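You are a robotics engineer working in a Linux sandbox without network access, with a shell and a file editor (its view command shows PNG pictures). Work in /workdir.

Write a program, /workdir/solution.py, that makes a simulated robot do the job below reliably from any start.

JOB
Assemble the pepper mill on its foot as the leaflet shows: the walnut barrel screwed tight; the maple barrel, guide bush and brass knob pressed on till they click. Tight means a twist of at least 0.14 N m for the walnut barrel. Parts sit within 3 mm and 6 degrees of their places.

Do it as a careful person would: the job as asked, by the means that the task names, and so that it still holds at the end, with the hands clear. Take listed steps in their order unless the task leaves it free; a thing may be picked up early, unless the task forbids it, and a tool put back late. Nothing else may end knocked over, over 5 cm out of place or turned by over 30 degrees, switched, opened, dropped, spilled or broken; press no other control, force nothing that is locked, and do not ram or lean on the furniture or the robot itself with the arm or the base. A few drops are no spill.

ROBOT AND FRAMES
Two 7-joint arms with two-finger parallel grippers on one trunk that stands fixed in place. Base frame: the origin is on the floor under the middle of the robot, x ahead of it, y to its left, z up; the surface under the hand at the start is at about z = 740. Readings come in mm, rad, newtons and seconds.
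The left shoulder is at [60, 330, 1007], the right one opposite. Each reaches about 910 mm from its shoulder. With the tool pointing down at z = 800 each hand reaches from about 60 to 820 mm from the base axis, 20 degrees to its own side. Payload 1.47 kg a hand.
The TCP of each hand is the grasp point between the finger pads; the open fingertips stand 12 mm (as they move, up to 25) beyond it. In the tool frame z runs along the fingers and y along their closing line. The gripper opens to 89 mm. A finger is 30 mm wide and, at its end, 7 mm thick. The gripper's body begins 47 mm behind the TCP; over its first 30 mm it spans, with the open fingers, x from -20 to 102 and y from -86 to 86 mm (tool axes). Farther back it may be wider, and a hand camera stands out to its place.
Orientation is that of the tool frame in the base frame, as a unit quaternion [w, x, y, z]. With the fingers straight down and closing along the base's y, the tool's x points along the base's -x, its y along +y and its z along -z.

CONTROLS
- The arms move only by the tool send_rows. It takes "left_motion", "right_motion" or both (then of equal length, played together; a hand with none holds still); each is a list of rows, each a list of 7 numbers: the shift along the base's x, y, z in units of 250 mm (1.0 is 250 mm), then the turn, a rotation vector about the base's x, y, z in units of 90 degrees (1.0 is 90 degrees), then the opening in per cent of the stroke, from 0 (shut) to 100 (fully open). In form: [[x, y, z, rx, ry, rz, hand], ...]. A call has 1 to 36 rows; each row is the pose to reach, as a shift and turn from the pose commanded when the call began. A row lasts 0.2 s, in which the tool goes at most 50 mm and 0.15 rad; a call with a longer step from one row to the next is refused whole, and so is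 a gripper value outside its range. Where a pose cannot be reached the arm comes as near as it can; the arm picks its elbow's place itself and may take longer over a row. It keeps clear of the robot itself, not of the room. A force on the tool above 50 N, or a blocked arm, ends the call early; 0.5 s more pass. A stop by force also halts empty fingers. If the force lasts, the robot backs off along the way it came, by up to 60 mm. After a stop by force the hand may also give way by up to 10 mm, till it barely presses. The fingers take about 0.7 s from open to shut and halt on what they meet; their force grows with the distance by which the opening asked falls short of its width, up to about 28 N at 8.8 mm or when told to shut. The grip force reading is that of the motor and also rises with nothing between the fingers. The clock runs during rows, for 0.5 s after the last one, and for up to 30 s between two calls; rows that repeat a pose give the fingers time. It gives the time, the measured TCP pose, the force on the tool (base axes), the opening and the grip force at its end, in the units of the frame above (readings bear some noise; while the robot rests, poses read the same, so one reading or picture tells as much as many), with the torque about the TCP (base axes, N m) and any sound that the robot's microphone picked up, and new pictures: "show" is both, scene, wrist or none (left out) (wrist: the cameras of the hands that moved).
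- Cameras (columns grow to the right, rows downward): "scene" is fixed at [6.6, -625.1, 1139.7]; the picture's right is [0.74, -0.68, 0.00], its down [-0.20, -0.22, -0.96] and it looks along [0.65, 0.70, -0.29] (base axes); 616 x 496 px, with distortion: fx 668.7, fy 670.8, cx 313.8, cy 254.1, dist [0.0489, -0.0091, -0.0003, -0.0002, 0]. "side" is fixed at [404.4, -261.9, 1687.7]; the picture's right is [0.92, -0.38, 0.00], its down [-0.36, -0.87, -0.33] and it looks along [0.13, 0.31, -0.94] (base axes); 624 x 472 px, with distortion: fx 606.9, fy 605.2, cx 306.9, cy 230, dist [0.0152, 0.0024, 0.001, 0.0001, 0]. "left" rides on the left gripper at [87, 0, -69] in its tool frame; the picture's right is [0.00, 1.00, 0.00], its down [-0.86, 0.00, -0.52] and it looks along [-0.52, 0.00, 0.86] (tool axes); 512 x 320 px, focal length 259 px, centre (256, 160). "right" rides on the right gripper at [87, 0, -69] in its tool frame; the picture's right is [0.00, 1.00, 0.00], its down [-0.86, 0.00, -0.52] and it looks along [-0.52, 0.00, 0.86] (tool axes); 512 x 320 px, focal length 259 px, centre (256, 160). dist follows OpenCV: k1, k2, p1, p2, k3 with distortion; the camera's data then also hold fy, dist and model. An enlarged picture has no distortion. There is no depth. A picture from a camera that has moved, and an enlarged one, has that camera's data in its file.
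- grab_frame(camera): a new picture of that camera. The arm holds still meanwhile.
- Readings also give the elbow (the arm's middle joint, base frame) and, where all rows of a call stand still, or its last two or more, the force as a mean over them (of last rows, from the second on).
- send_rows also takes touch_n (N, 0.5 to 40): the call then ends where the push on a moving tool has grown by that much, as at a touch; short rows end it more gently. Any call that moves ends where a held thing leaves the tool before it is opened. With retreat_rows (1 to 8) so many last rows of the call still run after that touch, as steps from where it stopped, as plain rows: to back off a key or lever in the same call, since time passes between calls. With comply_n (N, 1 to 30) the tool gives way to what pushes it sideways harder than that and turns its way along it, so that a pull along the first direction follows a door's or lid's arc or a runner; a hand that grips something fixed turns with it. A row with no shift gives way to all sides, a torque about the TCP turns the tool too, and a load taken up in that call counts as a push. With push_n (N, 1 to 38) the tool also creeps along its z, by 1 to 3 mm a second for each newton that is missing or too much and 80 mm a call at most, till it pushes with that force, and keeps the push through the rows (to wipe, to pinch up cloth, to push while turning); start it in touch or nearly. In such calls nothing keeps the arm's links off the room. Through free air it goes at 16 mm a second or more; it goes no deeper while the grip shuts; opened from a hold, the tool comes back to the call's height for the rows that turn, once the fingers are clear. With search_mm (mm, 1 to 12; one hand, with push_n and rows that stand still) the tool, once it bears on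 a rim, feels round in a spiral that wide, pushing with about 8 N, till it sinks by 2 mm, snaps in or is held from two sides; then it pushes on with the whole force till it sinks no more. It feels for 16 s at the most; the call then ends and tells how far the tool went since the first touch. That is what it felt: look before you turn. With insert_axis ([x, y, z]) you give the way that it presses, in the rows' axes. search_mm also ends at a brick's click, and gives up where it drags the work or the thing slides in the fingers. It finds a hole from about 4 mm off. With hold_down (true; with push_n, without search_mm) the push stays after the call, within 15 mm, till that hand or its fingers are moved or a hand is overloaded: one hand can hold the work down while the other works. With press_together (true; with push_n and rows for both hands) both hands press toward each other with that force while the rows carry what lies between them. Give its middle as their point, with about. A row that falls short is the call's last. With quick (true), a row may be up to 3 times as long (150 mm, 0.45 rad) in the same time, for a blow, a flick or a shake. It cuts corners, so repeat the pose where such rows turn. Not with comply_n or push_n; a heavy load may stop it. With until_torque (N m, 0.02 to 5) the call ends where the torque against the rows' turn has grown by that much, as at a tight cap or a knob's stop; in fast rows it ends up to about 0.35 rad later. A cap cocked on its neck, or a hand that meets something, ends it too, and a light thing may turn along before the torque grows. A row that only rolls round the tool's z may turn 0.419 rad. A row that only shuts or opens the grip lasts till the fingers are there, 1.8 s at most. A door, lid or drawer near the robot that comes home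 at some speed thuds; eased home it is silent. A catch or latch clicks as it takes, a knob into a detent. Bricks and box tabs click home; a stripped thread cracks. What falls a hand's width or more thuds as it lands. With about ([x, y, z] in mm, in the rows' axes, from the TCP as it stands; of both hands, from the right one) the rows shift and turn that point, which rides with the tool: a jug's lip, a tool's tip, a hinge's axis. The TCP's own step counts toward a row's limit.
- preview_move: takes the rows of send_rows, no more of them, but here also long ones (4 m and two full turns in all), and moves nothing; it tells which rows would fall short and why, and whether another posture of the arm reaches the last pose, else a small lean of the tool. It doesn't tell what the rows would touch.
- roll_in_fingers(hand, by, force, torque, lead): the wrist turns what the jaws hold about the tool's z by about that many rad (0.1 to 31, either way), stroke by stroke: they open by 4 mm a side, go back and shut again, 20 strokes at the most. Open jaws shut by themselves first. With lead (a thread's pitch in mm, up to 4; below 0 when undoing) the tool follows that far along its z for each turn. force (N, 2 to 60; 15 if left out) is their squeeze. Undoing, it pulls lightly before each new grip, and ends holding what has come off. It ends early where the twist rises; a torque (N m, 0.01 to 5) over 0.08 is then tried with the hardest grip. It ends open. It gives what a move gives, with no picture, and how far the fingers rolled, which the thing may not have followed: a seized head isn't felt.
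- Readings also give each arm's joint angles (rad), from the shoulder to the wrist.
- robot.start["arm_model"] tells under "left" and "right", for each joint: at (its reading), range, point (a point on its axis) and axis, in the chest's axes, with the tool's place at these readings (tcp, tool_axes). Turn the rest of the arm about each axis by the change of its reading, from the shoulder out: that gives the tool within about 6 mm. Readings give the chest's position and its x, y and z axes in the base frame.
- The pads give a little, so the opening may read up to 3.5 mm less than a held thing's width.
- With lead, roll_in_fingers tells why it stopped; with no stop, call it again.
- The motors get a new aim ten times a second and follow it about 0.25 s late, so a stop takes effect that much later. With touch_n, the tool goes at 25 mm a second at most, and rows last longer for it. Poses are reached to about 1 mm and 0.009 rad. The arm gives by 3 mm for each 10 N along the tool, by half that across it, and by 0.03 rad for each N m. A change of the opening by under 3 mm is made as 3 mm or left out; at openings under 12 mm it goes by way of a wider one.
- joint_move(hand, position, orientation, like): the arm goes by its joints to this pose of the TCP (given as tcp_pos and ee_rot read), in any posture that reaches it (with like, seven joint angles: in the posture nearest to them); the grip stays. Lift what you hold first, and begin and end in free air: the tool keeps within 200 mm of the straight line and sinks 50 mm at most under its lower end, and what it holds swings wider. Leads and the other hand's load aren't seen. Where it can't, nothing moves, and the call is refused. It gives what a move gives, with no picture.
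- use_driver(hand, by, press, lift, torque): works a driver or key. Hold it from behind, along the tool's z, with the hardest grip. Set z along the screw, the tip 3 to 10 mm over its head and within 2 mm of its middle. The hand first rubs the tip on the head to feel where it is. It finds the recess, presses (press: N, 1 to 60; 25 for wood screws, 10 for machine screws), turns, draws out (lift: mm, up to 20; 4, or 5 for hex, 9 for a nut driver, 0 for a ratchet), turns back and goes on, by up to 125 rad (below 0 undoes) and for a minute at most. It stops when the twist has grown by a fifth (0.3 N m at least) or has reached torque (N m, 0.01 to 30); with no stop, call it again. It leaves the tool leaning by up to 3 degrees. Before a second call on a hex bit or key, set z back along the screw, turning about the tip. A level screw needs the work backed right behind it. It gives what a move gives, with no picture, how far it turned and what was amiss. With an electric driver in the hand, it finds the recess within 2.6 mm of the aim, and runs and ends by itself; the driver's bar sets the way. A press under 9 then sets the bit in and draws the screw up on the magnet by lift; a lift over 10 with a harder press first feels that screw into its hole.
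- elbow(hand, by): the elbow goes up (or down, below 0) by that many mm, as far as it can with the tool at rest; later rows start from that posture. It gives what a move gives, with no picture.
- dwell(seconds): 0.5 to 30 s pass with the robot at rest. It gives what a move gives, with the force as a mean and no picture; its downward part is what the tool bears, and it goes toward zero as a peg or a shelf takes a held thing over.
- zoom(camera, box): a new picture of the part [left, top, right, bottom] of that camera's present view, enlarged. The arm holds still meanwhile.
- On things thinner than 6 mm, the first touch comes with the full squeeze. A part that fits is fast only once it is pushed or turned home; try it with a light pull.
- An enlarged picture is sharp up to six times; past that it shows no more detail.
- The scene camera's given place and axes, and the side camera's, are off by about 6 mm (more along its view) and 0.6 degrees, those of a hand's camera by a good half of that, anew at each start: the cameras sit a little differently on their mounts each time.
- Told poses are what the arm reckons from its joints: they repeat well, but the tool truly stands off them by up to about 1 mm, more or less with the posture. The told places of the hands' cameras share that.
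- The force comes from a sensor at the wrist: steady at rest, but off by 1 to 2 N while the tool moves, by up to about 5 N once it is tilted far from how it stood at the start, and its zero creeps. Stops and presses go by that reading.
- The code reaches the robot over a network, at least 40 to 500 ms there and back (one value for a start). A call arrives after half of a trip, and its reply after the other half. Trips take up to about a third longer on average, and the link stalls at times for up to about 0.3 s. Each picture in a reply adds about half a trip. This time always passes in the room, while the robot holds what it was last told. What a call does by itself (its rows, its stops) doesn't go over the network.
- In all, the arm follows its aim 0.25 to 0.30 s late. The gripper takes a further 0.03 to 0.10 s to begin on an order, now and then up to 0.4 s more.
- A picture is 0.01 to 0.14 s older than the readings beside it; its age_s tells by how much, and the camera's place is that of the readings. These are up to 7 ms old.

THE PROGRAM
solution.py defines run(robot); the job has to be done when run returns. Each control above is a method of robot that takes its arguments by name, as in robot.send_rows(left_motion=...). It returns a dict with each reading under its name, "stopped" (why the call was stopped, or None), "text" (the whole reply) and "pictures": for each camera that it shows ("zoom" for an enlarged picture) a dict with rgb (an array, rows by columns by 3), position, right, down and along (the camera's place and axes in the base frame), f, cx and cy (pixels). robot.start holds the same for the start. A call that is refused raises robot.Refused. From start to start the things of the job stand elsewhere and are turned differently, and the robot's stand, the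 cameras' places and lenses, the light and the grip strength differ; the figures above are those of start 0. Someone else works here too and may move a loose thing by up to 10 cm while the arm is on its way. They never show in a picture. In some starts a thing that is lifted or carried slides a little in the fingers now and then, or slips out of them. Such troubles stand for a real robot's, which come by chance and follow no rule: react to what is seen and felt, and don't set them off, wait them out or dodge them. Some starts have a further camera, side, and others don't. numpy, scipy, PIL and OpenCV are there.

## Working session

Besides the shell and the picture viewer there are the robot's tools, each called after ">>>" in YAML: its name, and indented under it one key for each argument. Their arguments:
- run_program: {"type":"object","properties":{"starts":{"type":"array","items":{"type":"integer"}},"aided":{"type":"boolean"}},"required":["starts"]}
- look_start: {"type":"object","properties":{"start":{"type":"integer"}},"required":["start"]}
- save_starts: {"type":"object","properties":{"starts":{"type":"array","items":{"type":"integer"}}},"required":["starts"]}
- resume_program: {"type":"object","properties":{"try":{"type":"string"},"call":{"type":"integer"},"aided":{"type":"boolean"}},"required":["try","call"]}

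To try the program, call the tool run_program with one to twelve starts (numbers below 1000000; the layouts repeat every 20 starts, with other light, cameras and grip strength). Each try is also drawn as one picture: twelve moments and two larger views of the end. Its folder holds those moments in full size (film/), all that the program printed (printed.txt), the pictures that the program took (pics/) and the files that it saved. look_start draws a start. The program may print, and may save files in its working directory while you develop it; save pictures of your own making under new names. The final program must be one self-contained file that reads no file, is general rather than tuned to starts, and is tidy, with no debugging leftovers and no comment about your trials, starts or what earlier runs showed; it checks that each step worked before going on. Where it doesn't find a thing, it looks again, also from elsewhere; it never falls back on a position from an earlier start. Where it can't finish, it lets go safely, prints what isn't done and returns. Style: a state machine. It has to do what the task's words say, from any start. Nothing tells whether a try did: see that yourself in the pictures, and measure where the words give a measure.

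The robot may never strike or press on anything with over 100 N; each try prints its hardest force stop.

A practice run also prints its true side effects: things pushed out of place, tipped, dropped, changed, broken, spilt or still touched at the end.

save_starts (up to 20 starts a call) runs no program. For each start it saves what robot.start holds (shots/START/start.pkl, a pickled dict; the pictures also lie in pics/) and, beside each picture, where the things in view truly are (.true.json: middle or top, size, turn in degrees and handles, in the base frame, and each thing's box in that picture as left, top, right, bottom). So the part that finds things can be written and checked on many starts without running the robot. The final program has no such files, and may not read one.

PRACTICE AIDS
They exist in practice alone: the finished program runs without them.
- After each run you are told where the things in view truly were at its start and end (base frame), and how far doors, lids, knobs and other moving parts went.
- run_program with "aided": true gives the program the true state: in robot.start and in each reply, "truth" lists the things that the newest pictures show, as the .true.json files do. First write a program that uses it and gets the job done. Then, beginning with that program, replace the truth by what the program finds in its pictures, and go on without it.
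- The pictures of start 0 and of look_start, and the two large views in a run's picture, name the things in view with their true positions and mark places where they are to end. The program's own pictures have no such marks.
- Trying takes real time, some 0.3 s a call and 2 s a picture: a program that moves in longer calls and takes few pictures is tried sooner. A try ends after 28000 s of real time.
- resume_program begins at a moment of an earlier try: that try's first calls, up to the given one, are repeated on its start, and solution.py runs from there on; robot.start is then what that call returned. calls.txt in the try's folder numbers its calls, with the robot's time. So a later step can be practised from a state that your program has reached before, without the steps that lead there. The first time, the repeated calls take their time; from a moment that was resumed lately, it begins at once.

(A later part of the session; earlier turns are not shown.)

>>> run_program:
  starts: [21,26,27,28,29,31,32,33]
  aided: false

```text
start 21: the program ran to its end; ended at 878 s after 478 calls; force stops 0; side effects: none; picture: runs/033_start21/film.png
truly, at the start (base frame, mm): mill foot middle [560.0, 5.0, 766.0], turned -90.0 degrees; grinder shaft middle [610.0, 100.0, 830.0], turned -90.0 degrees; coil spring middle [435.0, 95.0, 761.0], turned -90.0 degrees; ring burr middle [435.0, 185.0, 765.0], turned -90.0 degrees; blue spring seat middle [525.0, 105.0, 758.0], turned -90.0 degrees; purple band middle [435.0, -95.0, 758.0], turned -90.0 degrees; domed mill head middle [540.0, -190.0, 771.0], turned -90.0 degrees; steel collar middle [515.0, -100.0, 758.0], turned -90.0 degrees; walnut barrel middle [605.0, -100.0, 788.0], turned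 -90.0 degrees; maple barrel middle [605.0, 190.0, 775.0], turned -90.0 degrees; guide bush middle [435.0, -185.0, 762.0], turned -90.0 degrees; brass knob middle [515.0, 190.0, 763.0], turned -90.0 degrees; assembly board middle [520.0, 5.0, 747.0], turned -90.0 degrees
truly, at the end (base frame, mm): mill foot middle [561.0, 5.0, 766.0], turned -90.0 degrees; grinder shaft middle [561.0, 5.0, 838.0], turned -101.0 degrees; coil spring middle [561.0, 5.0, 783.0], turned -93.0 degrees; ring burr middle [561.0, 5.0, 773.0], turned -102.0 degrees; blue spring seat middle [560.0, 4.0, 794.0], turned -98.0 degrees; purple band middle [561.0, 5.0, 825.0], turned -89.0 degrees; domed mill head middle [561.0, 5.0, 888.0], turned -72.0 degrees; steel collar middle [561.0, 5.0, 909.0], turned -83.0 degrees; walnut barrel middle [561.0, 5.0, 804.0], turned -87.0 degrees; maple barrel middle [561.0, 5.0, 850.0], turned -99.0 degrees; guide bush middle [561.0, 5.0, 872.0], turned -78.0 degrees; brass knob middle [561.0, 5.0, 923.0], turned -105.0 degrees; yellow cloth middle [545.0, 460.0, 762.0], its own corners [[488.0, 520.0, 741.0], [439.0, 419.0, 744.0], [624.0, 459.0, 741.0], [588.0, 572.0, 741.0]], 24% lying open; assembly board middle [520.0, 5.0, 747.0], turned -90.0 degrees
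Setback: the maple barrel is not where it should be
calls 478 robot time 877.5

start 26: the program ran to its end; ended at 811 s after 464 calls; force stops 0; side effects: none; picture: runs/033_start26/film.png
truly, at the start (base frame, mm): mill foot middle [586.0, 6.0, 766.0], turned -89.0 degrees; grinder shaft middle [634.0, 102.0, 830.0], turned -89.0 degrees; coil spring middle [460.0, 93.0, 761.0], turned -89.0 degrees; ring burr middle [458.0, 183.0, 765.0], turned -89.0 degrees; blue spring seat middle [549.0, 105.0, 758.0], turned -89.0 degrees; purple band middle [463.0, -97.0, 758.0], turned -89.0 degrees; domed mill head middle [570.0, -190.0, 771.0], turned -89.0 degrees; steel collar middle [543.0, -100.0, 758.0], turned -89.0 degrees; walnut barrel middle [633.0, -99.0, 788.0], turned -89.0 degrees; maple barrel middle [628.0, 191.0, 775.0], turned -89.0 degrees; guide bush middle [465.0, -187.0, 762.0], turned -89.0 degrees; brass knob middle [538.0, 190.0, 763.0], turned -89.0 degrees; yellow cloth middle [545.0, 460.0, 762.0], its own corners [[488.0, 520.0, 741.0], [439.0, 419.0, 744.0], [624.0, 459.0, 741.0], [588.0, 572.0, 741.0]], 24% lying open; assembly board middle [546.0, 5.0, 747.0], turned -89.0 degrees; blue t-shirt middle [802.0, 457.0, 784.0], its own corners (two of the hem, then the upper outer ends) [[708.0, 449.0, 743.0], [812.0, 476.0, 742.0], [721.0, 328.0, 752.0], [733.0, 517.0, 741.0]], the middle of its top edge [912.0, 425.0, 745.0], 12% lying open
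truly, at the end (base frame, mm): mill foot middle [587.0, 5.0, 766.0], turned -89.0 degrees; grinder shaft middle [587.0, 5.0, 838.0], turned -98.0 degrees; coil spring middle [587.0, 4.0, 783.0], turned -90.0 degrees; ring burr middle [587.0, 5.0, 773.0], turned -100.0 degrees; blue spring seat middle [587.0, 4.0, 794.0], turned -95.0 degrees; purple band middle [587.0, 5.0, 825.0], turned -87.0 degrees; domed mill head middle [587.0, 5.0, 888.0], turned -72.0 degrees; steel collar middle [587.0, 4.0, 909.0], turned -82.0 degrees; walnut barrel middle [587.0, 5.0, 804.0], turned -75.0 degrees; maple barrel middle [587.0, 5.0, 850.0], turned -107.0 degrees; guide bush middle [587.0, 5.0, 872.0], turned -77.0 degrees; brass knob middle [587.0, 5.0, 923.0], turned -105.0 degrees; yellow cloth middle [545.0, 460.0, 762.0], its own corners [[488.0, 520.0, 741.0], [439.0, 419.0, 744.0], [624.0, 459.0, 741.0], [588.0, 572.0, 741.0]], 24% lying open; assembly board middle [546.0, 5.0, 747.0], turned -89.0 degrees
calls 464 robot time 810.8

start 27: the program ran to its end; ended at 828 s after 472 calls; force stops 0; side effects: none; picture: runs/033_start27/film.png
truly, at the start (base frame, mm): mill foot middle [660.0, 5.0, 766.0], turned -90.0 degrees; grinder shaft middle [710.0, 100.0, 830.0], turned -90.0 degrees; coil spring middle [535.0, 95.0, 761.0], turned -90.0 degrees; ring burr middle [535.0, 185.0, 765.0], turned -90.0 degrees; blue spring seat middle [625.0, 105.0, 758.0], turned -90.0 degrees; purple band middle [535.0, -95.0, 758.0], turned -90.0 degrees; domed mill head middle [640.0, -190.0, 771.0], turned -90.0 degrees; steel collar middle [615.0, -100.0, 758.0], turned -90.0 degrees; walnut barrel middle [705.0, -100.0, 788.0], turned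 -90.0 degrees; maple barrel middle [705.0, 190.0, 775.0], turned -90.0 degrees; guide bush middle [535.0, -185.0, 762.0], turned -90.0 degrees; brass knob middle [615.0, 190.0, 763.0], turned -90.0 degrees; assembly board middle [620.0, 5.0, 747.0], turned -90.0 degrees
truly, at the end (base frame, mm): mill foot middle [660.0, 5.0, 766.0], turned -89.0 degrees; grinder shaft middle [660.0, 5.0, 838.0], turned -98.0 degrees; coil spring middle [660.0, 5.0, 783.0], turned -92.0 degrees; ring burr middle [660.0, 5.0, 773.0], turned -100.0 degrees; blue spring seat middle [660.0, 5.0, 794.0], turned -89.0 degrees; purple band middle [660.0, 5.0, 825.0], turned -87.0 degrees; domed mill head middle [660.0, 5.0, 888.0], turned -71.0 degrees; steel collar middle [660.0, 5.0, 909.0], turned -85.0 degrees; walnut barrel middle [660.0, 5.0, 804.0], turned -60.0 degrees; maple barrel middle [660.0, 5.0, 850.0], turned -107.0 degrees; guide bush middle [660.0, 5.0, 872.0], turned -88.0 degrees; brass knob middle [660.0, 5.0, 923.0], turned -105.0 degrees; yellow cloth middle [645.0, 460.0, 762.0], its own corners [[588.0, 520.0, 741.0], [539.0, 419.0, 744.0], [724.0, 459.0, 741.0], [688.0, 572.0, 741.0]], 24% lying open
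calls 472 robot time 828.0

start 28: the program ran to its end; ended at 1080 s after 594 calls; force stops 0; side effects: none; picture: runs/033_start28/film.png
truly, at the start (base frame, mm): mill foot middle [618.0, 56.0, 766.0], turned -85.0 degrees; grinder shaft middle [660.0, 155.0, 830.0], turned -85.0 degrees; coil spring middle [486.0, 134.0, 761.0], turned -85.0 degrees; ring burr middle [478.0, 224.0, 765.0], turned -85.0 degrees; blue spring seat middle [575.0, 152.0, 758.0], turned -85.0 degrees; purple band middle [503.0, -55.0, 758.0], turned -85.0 degrees; domed mill head middle [616.0, -140.0, 771.0], turned -85.0 degrees; steel collar middle [583.0, -53.0, 758.0], turned -85.0 degrees; walnut barrel middle [673.0, -45.0, 788.0], turned -85.0 degrees; maple barrel middle [647.0, 244.0, 775.0], turned -85.0 degrees; guide bush middle [511.0, -145.0, 762.0], turned -85.0 degrees; brass knob middle [557.0, 236.0, 763.0], turned -85.0 degrees; assembly board middle [579.0, 52.0, 747.0], turned -85.0 degrees
truly, at the end (base frame, mm): mill foot middle [620.0, 56.0, 766.0], turned -84.0 degrees; grinder shaft middle [620.0, 56.0, 838.0], turned -94.0 degrees; coil spring middle [620.0, 55.0, 783.0], turned -88.0 degrees; ring burr middle [620.0, 56.0, 773.0], turned -95.0 degrees; blue spring seat middle [620.0, 56.0, 794.0], turned -90.0 degrees; purple band middle [620.0, 56.0, 825.0], turned -79.0 degrees; domed mill head middle [620.0, 56.0, 888.0], turned -69.0 degrees; steel collar middle [620.0, 56.0, 909.0], turned -68.0 degrees; walnut barrel middle [620.0, 56.0, 804.0], turned -71.0 degrees; maple barrel middle [620.0, 56.0, 850.0], turned -103.0 degrees; guide bush middle [620.0, 56.0, 872.0], turned -117.0 degrees; brass knob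 middle [620.0, 56.0, 923.0], turned -101.0 degrees; yellow cloth middle [595.0, 510.0, 762.0], its own corners [[538.0, 570.0, 741.0], [489.0, 469.0, 744.0], [674.0, 509.0, 741.0], [638.0, 622.0, 741.0]], 24% lying open; assembly board middle [579.0, 52.0, 747.0], turned -85.0 degrees
The purple band sits askew
Setback: the guide bush slipped out of the fingers
Setback: the steel collar slipped out of the fingers
calls 594 robot time 1079.6

start 29: the program ran to its end; ended at 893 s after 467 calls; force stops 0; side effects: none; picture: runs/033_start29/film.png
truly, at the start (base frame, mm): mill foot middle [563.0, 104.0, 766.0], turned -86.0 degrees; grinder shaft middle [607.0, 202.0, 830.0], turned -86.0 degrees; coil spring middle [432.0, 186.0, 761.0], turned -86.0 degrees; ring burr middle [427.0, 276.0, 765.0], turned -86.0 degrees; blue spring seat middle [522.0, 201.0, 758.0], turned -86.0 degrees; purple band middle [444.0, -4.0, 758.0], turned -86.0 degrees; domed mill head middle [555.0, -92.0, 771.0], turned -86.0 degrees; steel collar middle [524.0, -4.0, 758.0], turned -86.0 degrees; walnut barrel middle [614.0, 2.0, 788.0], turned -86.0 degrees; maple barrel middle [596.0, 291.0, 775.0], turned -86.0 degrees; guide bush middle [450.0, -94.0, 762.0], turned -86.0 degrees; brass knob middle [506.0, 286.0, 763.0], turned -86.0 degrees; yellow cloth middle [545.0, 560.0, 762.0], its own corners [[488.0, 620.0, 741.0], [439.0, 519.0, 744.0], [624.0, 559.0, 741.0], [588.0, 672.0, 741.0]], 24% lying open; assembly board middle [523.0, 101.0, 747.0], turned -86.0 degrees
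truly, at the end (base frame, mm): mill foot middle [564.0, 103.0, 766.0], turned -86.0 degrees; grinder shaft middle [565.0, 103.0, 838.0], turned -97.0 degrees; coil spring middle [565.0, 103.0, 783.0], turned -90.0 degrees; ring burr middle [565.0, 103.0, 773.0], turned -103.0 degrees; blue spring seat middle [565.0, 103.0, 794.0], turned -85.0 degrees; purple band middle [565.0, 103.0, 825.0], turned -70.0 degrees; domed mill head middle [565.0, 103.0, 888.0], turned -70.0 degrees; steel collar middle [564.0, 103.0, 909.0], turned -81.0 degrees; walnut barrel middle [564.0, 103.0, 804.0], turned -70.0 degrees; maple barrel middle [564.0, 103.0, 850.0], turned -108.0 degrees; guide bush middle [564.0, 103.0, 872.0], turned -79.0 degrees; brass knob middle [565.0, 103.0, 923.0], turned -106.0 degrees; yellow cloth middle [545.0, 560.0, 762.0], its own corners [[488.0, 620.0, 741.0], [439.0, 519.0, 744.0], [624.0, 559.0, 741.0], [588.0, 672.0, 741.0]], 24% lying open; assembly board middle [523.0, 101.0, 747.0], turned -86.0 degrees
calls 467 robot time 892.8

start 31: the program ran to its end; ended at 913 s after 497 calls; force stops 0; side effects: none; picture: runs/033_start31/film.png
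truly, at the start (base frame, mm): mill foot middle [601.0, -44.0, 766.0], turned -89.0 degrees; grinder shaft middle [650.0, 52.0, 830.0], turned -89.0 degrees; coil spring middle [475.0, 44.0, 761.0], turned -89.0 degrees; ring burr middle [473.0, 134.0, 765.0], turned -89.0 degrees; blue spring seat middle [565.0, 56.0, 758.0], turned -89.0 degrees; purple band middle [478.0, -146.0, 758.0], turned -89.0 degrees; domed mill head middle [584.0, -239.0, 771.0], turned -89.0 degrees; steel collar middle [558.0, -150.0, 758.0], turned -89.0 degrees; walnut barrel middle [648.0, -148.0, 788.0], turned -89.0 degrees; maple barrel middle [643.0, 142.0, 775.0], turned -89.0 degrees; guide bush middle [479.0, -236.0, 762.0], turned -89.0 degrees; brass knob middle [553.0, 140.0, 763.0], turned -89.0 degrees; assembly board middle [561.0, -45.0, 747.0], turned -89.0 degrees
truly, at the end (base frame, mm): mill foot middle [604.0, -45.0, 766.0], turned -90.0 degrees; grinder shaft middle [604.0, -45.0, 838.0], turned -100.0 degrees; coil spring middle [605.0, -45.0, 783.0], turned -91.0 degrees; ring burr middle [604.0, -45.0, 773.0], turned -103.0 degrees; blue spring seat middle [604.0, -45.0, 794.0], turned -97.0 degrees; purple band middle [604.0, -45.0, 825.0], turned -85.0 degrees; domed mill head middle [604.0, -45.0, 888.0], turned -71.0 degrees; steel collar middle [604.0, -45.0, 909.0], turned -81.0 degrees; walnut barrel middle [604.0, -45.0, 804.0], turned -94.0 degrees; maple barrel middle [604.0, -45.0, 850.0], turned -106.0 degrees; guide bush middle [604.0, -45.0, 872.0], turned -74.0 degrees; brass knob middle [604.0, -45.0, 923.0], turned -102.0 degrees; yellow cloth middle [595.0, 410.0, 762.0], its own corners [[538.0, 470.0, 741.0], [489.0, 369.0, 744.0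], [673.0, 409.0, 741.0], [638.0, 522.0, 741.0]], 24% lying open; assembly board middle [561.0, -45.0, 747.0], turned -89.0 degrees
Setback: the ring burr is not where it should be
calls 497 robot time 913.0

start 32: the program ran to its end; ended at 994 s after 456 calls; force stops 0; side effects: none; picture: runs/033_start32/film.png
truly, at the start (base frame, mm): mill foot middle [617.0, 54.0, 766.0], turned -89.0 degrees; grinder shaft middle [664.0, 150.0, 830.0], turned -89.0 degrees; coil spring middle [490.0, 141.0, 761.0], turned -89.0 degrees; ring burr middle [487.0, 231.0, 765.0], turned -89.0 degrees; blue spring seat middle [579.0, 153.0, 758.0], turned -89.0 degrees; purple band middle [494.0, -49.0, 758.0], turned -89.0 degrees; domed mill head middle [601.0, -141.0, 771.0], turned -89.0 degrees; steel collar middle [574.0, -52.0, 758.0], turned -89.0 degrees; walnut barrel middle [664.0, -50.0, 788.0], turned -89.0 degrees; maple barrel middle [657.0, 240.0, 775.0], turned -89.0 degrees; guide bush middle [496.0, -139.0, 762.0], turned -89.0 degrees; brass knob middle [567.0, 238.0, 763.0], turned -89.0 degrees; yellow cloth middle [595.0, 510.0, 762.0], its own corners [[538.0, 570.0, 741.0], [489.0, 469.0, 744.0], [674.0, 509.0, 741.0], [638.0, 622.0, 741.0]], 24% lying open; assembly board middle [577.0, 53.0, 747.0], turned -89.0 degrees
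truly, at the end (base frame, mm): mill foot middle [616.0, 54.0, 766.0], turned -93.0 degrees; grinder shaft middle [616.0, 54.0, 838.0], turned -102.0 degrees; coil spring middle [616.0, 53.0, 783.0], turned -96.0 degrees; ring burr middle [616.0, 54.0, 773.0], turned -106.0 degrees; blue spring seat middle [616.0, 54.0, 794.0], turned -90.0 degrees; purple band middle [616.0, 54.0, 825.0], turned -92.0 degrees; domed mill head middle [616.0, 54.0, 888.0], turned -72.0 degrees; steel collar middle [616.0, 54.0, 909.0], turned -82.0 degrees; walnut barrel middle [616.0, 54.0, 804.0], turned -80.0 degrees; maple barrel middle [616.0, 54.0, 850.0], turned -114.0 degrees; guide bush middle [616.0, 54.0, 872.0], turned -86.0 degrees; brass knob middle [616.0, 54.0, 923.0], turned -101.0 degrees; yellow cloth middle [595.0, 510.0, 762.0], its own corners [[538.0, 570.0, 741.0], [489.0, 469.0, 744.0], [674.0, 509.0, 741.0], [638.0, 622.0, 741.0]], 24% lying open; assembly board middle [577.0, 53.0, 747.0], turned -89.0 degrees
calls 456 robot time 994.0

start 33: the program ran to its end; ended at 931 s after 466 calls; force stops 0; side effects: none; picture: runs/033_start33/film.png
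truly, at the start (base frame, mm): mill foot middle [601.0, 106.0, 766.0], turned -87.0 degrees; grinder shaft middle [646.0, 204.0, 830.0], turned -87.0 degrees; coil spring middle [471.0, 190.0, 761.0], turned -87.0 degrees; ring burr middle [467.0, 280.0, 765.0], turned -87.0 degrees; blue spring seat middle [561.0, 205.0, 758.0], turned -87.0 degrees; purple band middle [481.0, 1.0, 758.0], turned -87.0 degrees; domed mill head middle [590.0, -89.0, 771.0], turned -87.0 degrees; steel collar middle [561.0, -1.0, 758.0], turned -87.0 degrees; walnut barrel middle [651.0, 4.0, 788.0], turned -87.0 degrees; maple barrel middle [636.0, 293.0, 775.0], turned -87.0 degrees; guide bush middle [485.0, -89.0, 762.0], turned -87.0 degrees; brass knob middle [547.0, 289.0, 763.0], turned -87.0 degrees; assembly board middle [561.0, 105.0, 747.0], turned -87.0 degrees
truly, at the end (base frame, mm): mill foot middle [603.0, 106.0, 766.0], turned -88.0 degrees; grinder shaft middle [603.0, 106.0, 838.0], turned -87.0 degrees; coil spring middle [603.0, 107.0, 783.0], turned -84.0 degrees; ring burr middle [603.0, 106.0, 773.0], turned -104.0 degrees; blue spring seat middle [603.0, 107.0, 794.0], turned -81.0 degrees; purple band middle [602.0, 106.0, 825.0], turned -72.0 degrees; domed mill head middle [603.0, 106.0, 888.0], turned -72.0 degrees; steel collar middle [602.0, 106.0, 909.0], turned -78.0 degrees; walnut barrel middle [603.0, 106.0, 804.0], turned -76.0 degrees; maple barrel middle [603.0, 106.0, 850.0], turned -107.0 degrees; guide bush middle [603.0, 106.0, 872.0], turned -78.0 degrees; brass knob middle [603.0, 106.0, 923.0], turned -105.0 degrees; yellow cloth middle [595.0, 560.0, 762.0], its own corners [[538.0, 620.0, 741.0], [489.0, 519.0, 744.0], [674.0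, 559.0, 741.0], [638.0, 672.0, 741.0]], 24% lying open; assembly board middle [561.0, 104.0, 747.0], turned -87.0 degrees
calls 466 robot time 930.5
```

```bash
cd /workdir && python3 summ.py 033; ls runs/033_start28; cat rec.sh
```

```text
033_start21 coil:gap-0.5/2.2d walnut:gap5.2/0.1d <Setback: the maple barrel is not where it should be> maple:l13N/3.1 maple:gap4.0/0.2d maple:p19N/3.7* bush:gap1.1/0.1d bush:p23N/1.2* knob:gap1.0/5.2d knob:p34N/1.7* knob:gap-0.4/2.6d | twist -0.002 0.176 0.147 0.162 0.195 | low #284maple:0.17
033_start26 burr:l1N/3.2 walnut:gap5.8/0.1d maple:l10N/3.3 maple:gap5.3/1.0d maple:p18N/4.1* maple:gap1.1/0.4d bush:gap1.4/0.5d bush:p31N/1.7* knob:gap1.7/0.4d knob:p20N/1.3* knob:gap-0.2/2.0d | twist 0.003 0.019 0.175 0.214 | low
033_start27 walnut:gap5.4/0.1d maple:l12N/3.0 maple:gap5.2/0.7d maple:p19N/4.9* bush:gap1.2/0.6d bush:p30N/1.8* knob:gap1.5/3.4d knob:p26N/1.6* knob:gap0.7/1.9d | twist -0.005 0.175 | low
033_start28 walnut:gap5.5/0.1d band:gap2.1/4.8d <The purple band sits askew> band:l0N/3.1 band:l0N/4.4 maple:l12N/2.9 maple:gap5.5/1.2d maple:p23N/5.4* [#417 send_rows ['heard: thud', 'stopped in row 10 (right hand): the he] <Setback: the guide bush slipped out of the fingers> bush:l2N/3.9 bush:gap1.9/0.3d bush:p21N/1.4* head:gap1.2/4.5d <Setback: the steel collar slipped out of the fingers> knob:gap1.6/1.7d knob:p20N/1.3* | twist -0.016 0.127 0.137 0.154 0.155 0.160 0.132 0.025 0.020 0.029 0.199 | low
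033_start29 coil:gap0.3/2.6d walnut:l7N/2.5 walnut:gap6.0/0.3d band:l0N/3.2 maple:l8N/3.2 maple:gap5.2/1.4d maple:p17N/4.3* maple:gap1.0/0.5d bush:gap1.3/0.4d bush:p20N/1.9* head:gap0.9/1.0d knob:gap1.7/2.0d knob:p35N/1.9* knob:gap0.4/1.9d | twist 0.036 0.201 0.231 | low
033_start31 <Setback: the ring burr is not where it should be> burr:l0N/3.2 walnut:gap5.1/0.3d maple:l12N/3.0 maple:gap5.1/0.6d maple:p19N/4.4* maple:gap0.9/0.4d bush:gap1.6/0.6d bush:p37N/1.7* knob:gap1.1/4.2d knob:p27N/1.8* knob:gap0.1/1.7d | twist 0.001 0.137 0.137 0.167 0.166 0.191 | low #98burr:0.17
033_start32 walnut:gap5.8/0.1d walnut:gap1.3/1.1d maple:l14N/3.1 maple:gap5.2/0.9d maple:p20N/4.2* maple:gap0.9/0.1d bush:gap1.0/0.3d bush:p28N/1.7* knob:gap1.7/0.2d knob:p29N/1.7* knob:gap0.5/1.9d | twist -0.012 0.156 0.183 | low
033_start33 coil:gap0.0/3.3d burr:l2N/0.4 walnut:l10N/2.3 walnut:gap5.1/0.1d maple:l13N/3.0 maple:gap5.7/1.6d maple:p27N/5.5* bush:gap1.2/0.6d bush:p22N/1.5* head:gap0.2/2.3d knob:gap1.6/2.5d knob:p26N/1.4* | twist -0.094 0.146 | low
calls.txt
film
film.png
pics
printed.txt
replies.pkl
solution.py
states.pkl
trace.txt
#!/bin/sh
# rec.sh RUN: the recovery story of a run
grep -E '^!!|tile|inspect \[|put_down \[|choose (left|right) pose.* x (0|-0\.[0-2])|passed its limit|^== (pick|carry|recover|check)' /workdir/runs/$1/trace.txt | awk '/^== /{s=$2" "$3" "$4; next} /tile/{sub(/\] .*/,"]"); print; next} /^!!/{print s" > "$0; next} {print}' | cut -c1-130 | tr -s ' '
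```

View /workdir/runs/033_start28/film.png

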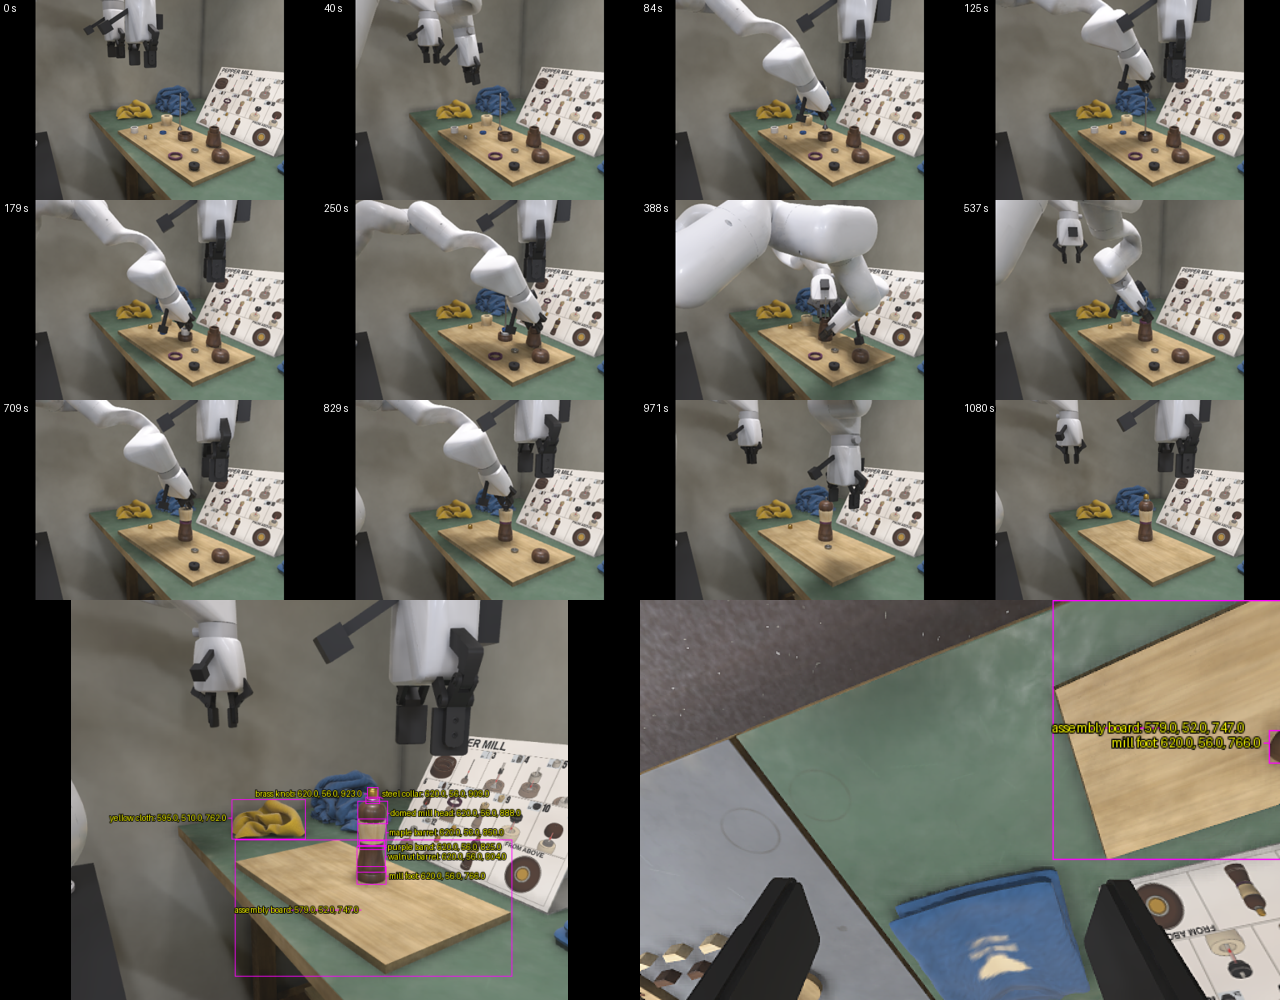

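```bash
cd /workdir && for r in 33 28; do echo == $r; awk '/^== screw/,/^== check/' runs/033_start$r/trace.txt | tail -34 | tr -s ' ' | cut -c1-190; done
```

```text
== 33
 #203 press [602.98 111.47 859.28] aim [ 0.02 -0.18 -0.21] F [ 1.2 -2. 0.5] T [-0.01 -0.06 -0.09]
 #204 grip left asked 45 opening 44.8 pos [603.08 111.67 859.08]
 #207 grip left asked 0 opening 33.7 pos [596.38 110.37 859.18]
 #208 press [603.58 112.17 858.68] aim [-0.29 -0.3 -0.12] F [-0.3 -0.1 2.7] T [ 0.01 0.07 -0.08]
 #209 grip left asked 45 opening 44.8 pos [603.48 112.27 858.28]
 #212 grip left asked 0 opening 32.8 pos [596.18 110.67 858.48]
 #213 press [603.88 111.97 858.28] aim [-0.3 0.02 -0.19] F [0.8 0.4 0.7] T [-0.01 0.03 -0.08]
 #214 grip left asked 45 opening 45.2 pos [603.88 111.97 858.28]
 #217 grip left asked 0 opening 33.7 pos [596.88 109.47 858.88]
 #218 press [602.88 111.37 858.38] aim [-0.18 0. -0.2 ] F [-0.2 -2.2 3.6] T [-0.03 0.02 -0.06]
 #219 grip left asked 45 opening 44.8 pos [602.98 111.37 857.58]
 #222 grip left asked 0 opening 34.0 pos [596.38 109.87 857.08]
 #223 press [603.48 111.17 856.98] aim [-0.3 0.3 -0.3] F [ 0.2 -0.2 0.4] T [-0.04 0.03 -0.06]
 #224 grip left asked 45 opening 44.8 pos [603.48 111.17 856.98]
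 #226 grip left asked 0 opening 33.7 pos [596.08 110.77 856.78]
 #227 press [603.28 112.07 856.58] aim [-0.07 -0.03 -0.19] F [ 0.4 -0.3 0.7] T [ 0.01 0.11 -0.05]
 #228 grip left asked 45 opening 44.5 pos [603.28 112.07 856.58]
 #231 grip left asked 0 opening 32.8 pos [596.38 110.37 856.38]
 #232 press [603.48 111.47 855.78] aim [-0.19 0.23 0.1 ] F [-0.2 -0.2 0.5] T [-0.02 0.01 -0.05]
 #233 grip left asked 45 opening 45.2 pos [603.58 111.47 855.78]
 #236 grip left asked 0 opening 33.7 pos [596.88 110.07 855.88]
 #237 press [603.38 111.67 855.58] aim [-0.18 0.02 -0.01] F [-0.7 -1.9 1. ] T [-0.05 0.05 -0.07]
 #238 grip left asked 45 opening 44.8 pos [603.38 111.67 855.58]
 #240 grip left asked 0 opening 34.0 pos [596.58 110.47 856.08]
 #241 send_rows ['stopped in row 15 (left hand): the torque grew by the amount asked; the commanded pose is now the measured one']
 #241 press [602.48 111.97 855.88] aim [0. 0. 0.] F [ 0.6 -0.2 0.5] T [-0.02 0.03 -0.29]
 #242 grip left asked 45 opening 44.8 pos [602.38 112.07 855.88]
 #243 twist -0.094 [0.1 0.3 0.6] [-0.02 0.05 -0.08] [1.6 0.2 1. ] [-0.21 0.1 0.08]
 #244 grip left asked 0 opening 34.0 pos [602.58 112.07 855.98]
 #245 press [602.98 112.17 855.98] aim [-0.35 -0.2 -0.07] F [-0.5 0.4 0.9] T [-0.01 0.04 0.18]
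 #246 twist 0.146 [0.1 0.3 0.6] [-0.04 0.07 0.14] [1. 0.2 0.8] [-0.17 0.11 -0.17]
 #247 grip left asked 47 opening 46.8 pos [603.28 112.07 855.98]
 #249 grip right asked 70 opening 69.7 pos [605.87 89.87 781.63]
== check walnut #250 t=513
== 28
 #217 press [621.68 62.96 856.07] aim [-0.3 -0.3 0.01] F [ 0. -1.3 2.2] T [0.14 0.05 0.03]
 #218 grip left asked 45 opening 44.4 pos [621.68 63.26 855.77]
 #221 grip left asked 0 opening 33.3 pos [615.88 61.46 856.07]
 #222 press [621.98 62.56 855.57] aim [-0.14 -0.27 0.02] F [ 0.2 -1.7 0.1] T [ 0.05 -0.02 0.04]
 #223 grip left asked 45 opening 45.1 pos [622.08 62.96 855.37]
 #226 grip left asked 0 opening 33.7 pos [615.78 61.26 855.27]
 #227 send_rows ['stopped in row 13 (left hand): the torque grew by the amount asked; the commanded pose is now the measured one']
 #227 press [620.58 62.76 855.17] aim [0. 0. 0.] F [-0.1 -0.4 0.5] T [ 0.04 -0.04 -0.11]
 #228 grip left asked 45 opening 44.8 pos [620.68 63.06 855.17]
 #229 twist -0.016 [-0.3 0. 0.5] [ 0.06 -0.01 0.04] [ 0.9 -0.6 0.1] [0.03 0.09 0.06]
 #230 grip left asked 0 opening 33.7 pos [620.68 63.06 855.27]
 #231 press [620.98 63.16 855.27] aim [-0.23 -0.3 -0.08] F [-0.5 0. 0.5] T [ 0.09 -0.01 0.19]
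 #232 twist 0.127 [-0.3 0. 0.5] [ 0.09 -0.02 0.2 ] [ 1. -0.1 0. ] [ 0.03 0.11 -0.07]
 #233 press [621.08 63.16 855.27] aim [-0.2 -0.34 -0.08] F [-0.7 0. 0.7] T [ 0.05 -0.03 0.2 ]
 #234 twist 0.137 [-0.7 -0.1 0.4] [ 0.07 -0.02 0.2 ] [ 1.2 -0.1 0.1] [ 0.03 0.11 -0.09]
 #235 press [621.48 63.16 855.27] aim [-0.48 -0.38 -0.08] F [-0.8 -0.2 0.3] T [ 0.06 -0.01 0.22]
 #236 twist 0.154 [-0.8 -0.3 0.3] [ 0.08 -0.04 0.22] [ 1.5 -0.2 0. ] [ 0.02 0.13 -0.11]
 #237 press [621.68 63.06 855.27] aim [-0.56 -0.33 -0.08] F [-0.9 -0.2 0.3] T [ 0.06 -0.03 0.24]
 #238 twist 0.155 [-0.9 -0.2 0.3] [ 0.06 -0.03 0.21] [ 1.4 -0.1 0.2] [ 0.01 0.11 -0.12]
 #239 press [621.28 63.56 855.27] aim [-0.03 -0.87 -0.08] F [ 0. -0.5 0.4] T [ 0.08 -0.1 0.24]
 #240 twist 0.160 [ 0.5 -0.4 0.4] [ 0.07 -0.12 0.23] [-0.3 0.5 0.4] [ 0.04 0.11 -0.09]
 #241 press [621.78 63.16 855.27] aim [-0.41 -0.52 -0.08] F [ 0.2 -0.7 0.3] T [ 0.07 -0.09 0.21]
 #242 twist 0.132 [ 0.2 -0.9 0.3] [ 0.06 -0.08 0.2 ] [0.7 0. 0.4] [ 0. 0.11 -0.08]
 #243 press [622.18 63.26 855.17] aim [-0.69 -0.68 0.03] F [-0.8 -0.3 1.1] T [ 0.07 -0.13 0.1 ]
 #244 twist 0.025 [-0.4 -0.4 0.5] [ 0.05 -0.13 0.08] [ 0.7 -0.2 0.5] [0.01 0.15 0.02]
 #245 press [622.08 62.96 855.17] aim [-0.47 -0.43 0.03] F [0.4 0.6 0.2] T [ 0.08 -0.1 0.09]
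 #246 twist 0.020 [0.6 1.1 0.2] [ 0.09 -0.1 0.08] [-0.2 -1.5 0.4] [0.07 0.08 0.05]
 #247 press [622.18 63.06 855.17] aim [-0.46 -0.59 0.03] F [ 0.5 -0.1 0.7] T [ 0.09 -0.15 0.11]
 #248 twist 0.029 [ 0. -0.3 0.1] [ 0.08 -0.13 0.09] [ 0.2 -0.3 0.6] [-0.04 0.14 0.03]
 #249 press [622.18 63.26 855.17] aim [-0.34 -0.85 0.03] F [1.8 0.3 0.2] T [ 0.03 -0.1 0.26]
 #250 twist 0.199 [2.2 0.3 0.1] [ 0.04 -0.1 0.26] [-1.5 -0.9 0.6] [ 0.07 0.02 -0.12]
 #251 grip left asked 47 opening 47.4 pos [621.68 62.76 855.07]
 #253 grip right asked 70 opening 69.6 pos [624.2 40.57 784.85]
== check walnut #254 t=465
```

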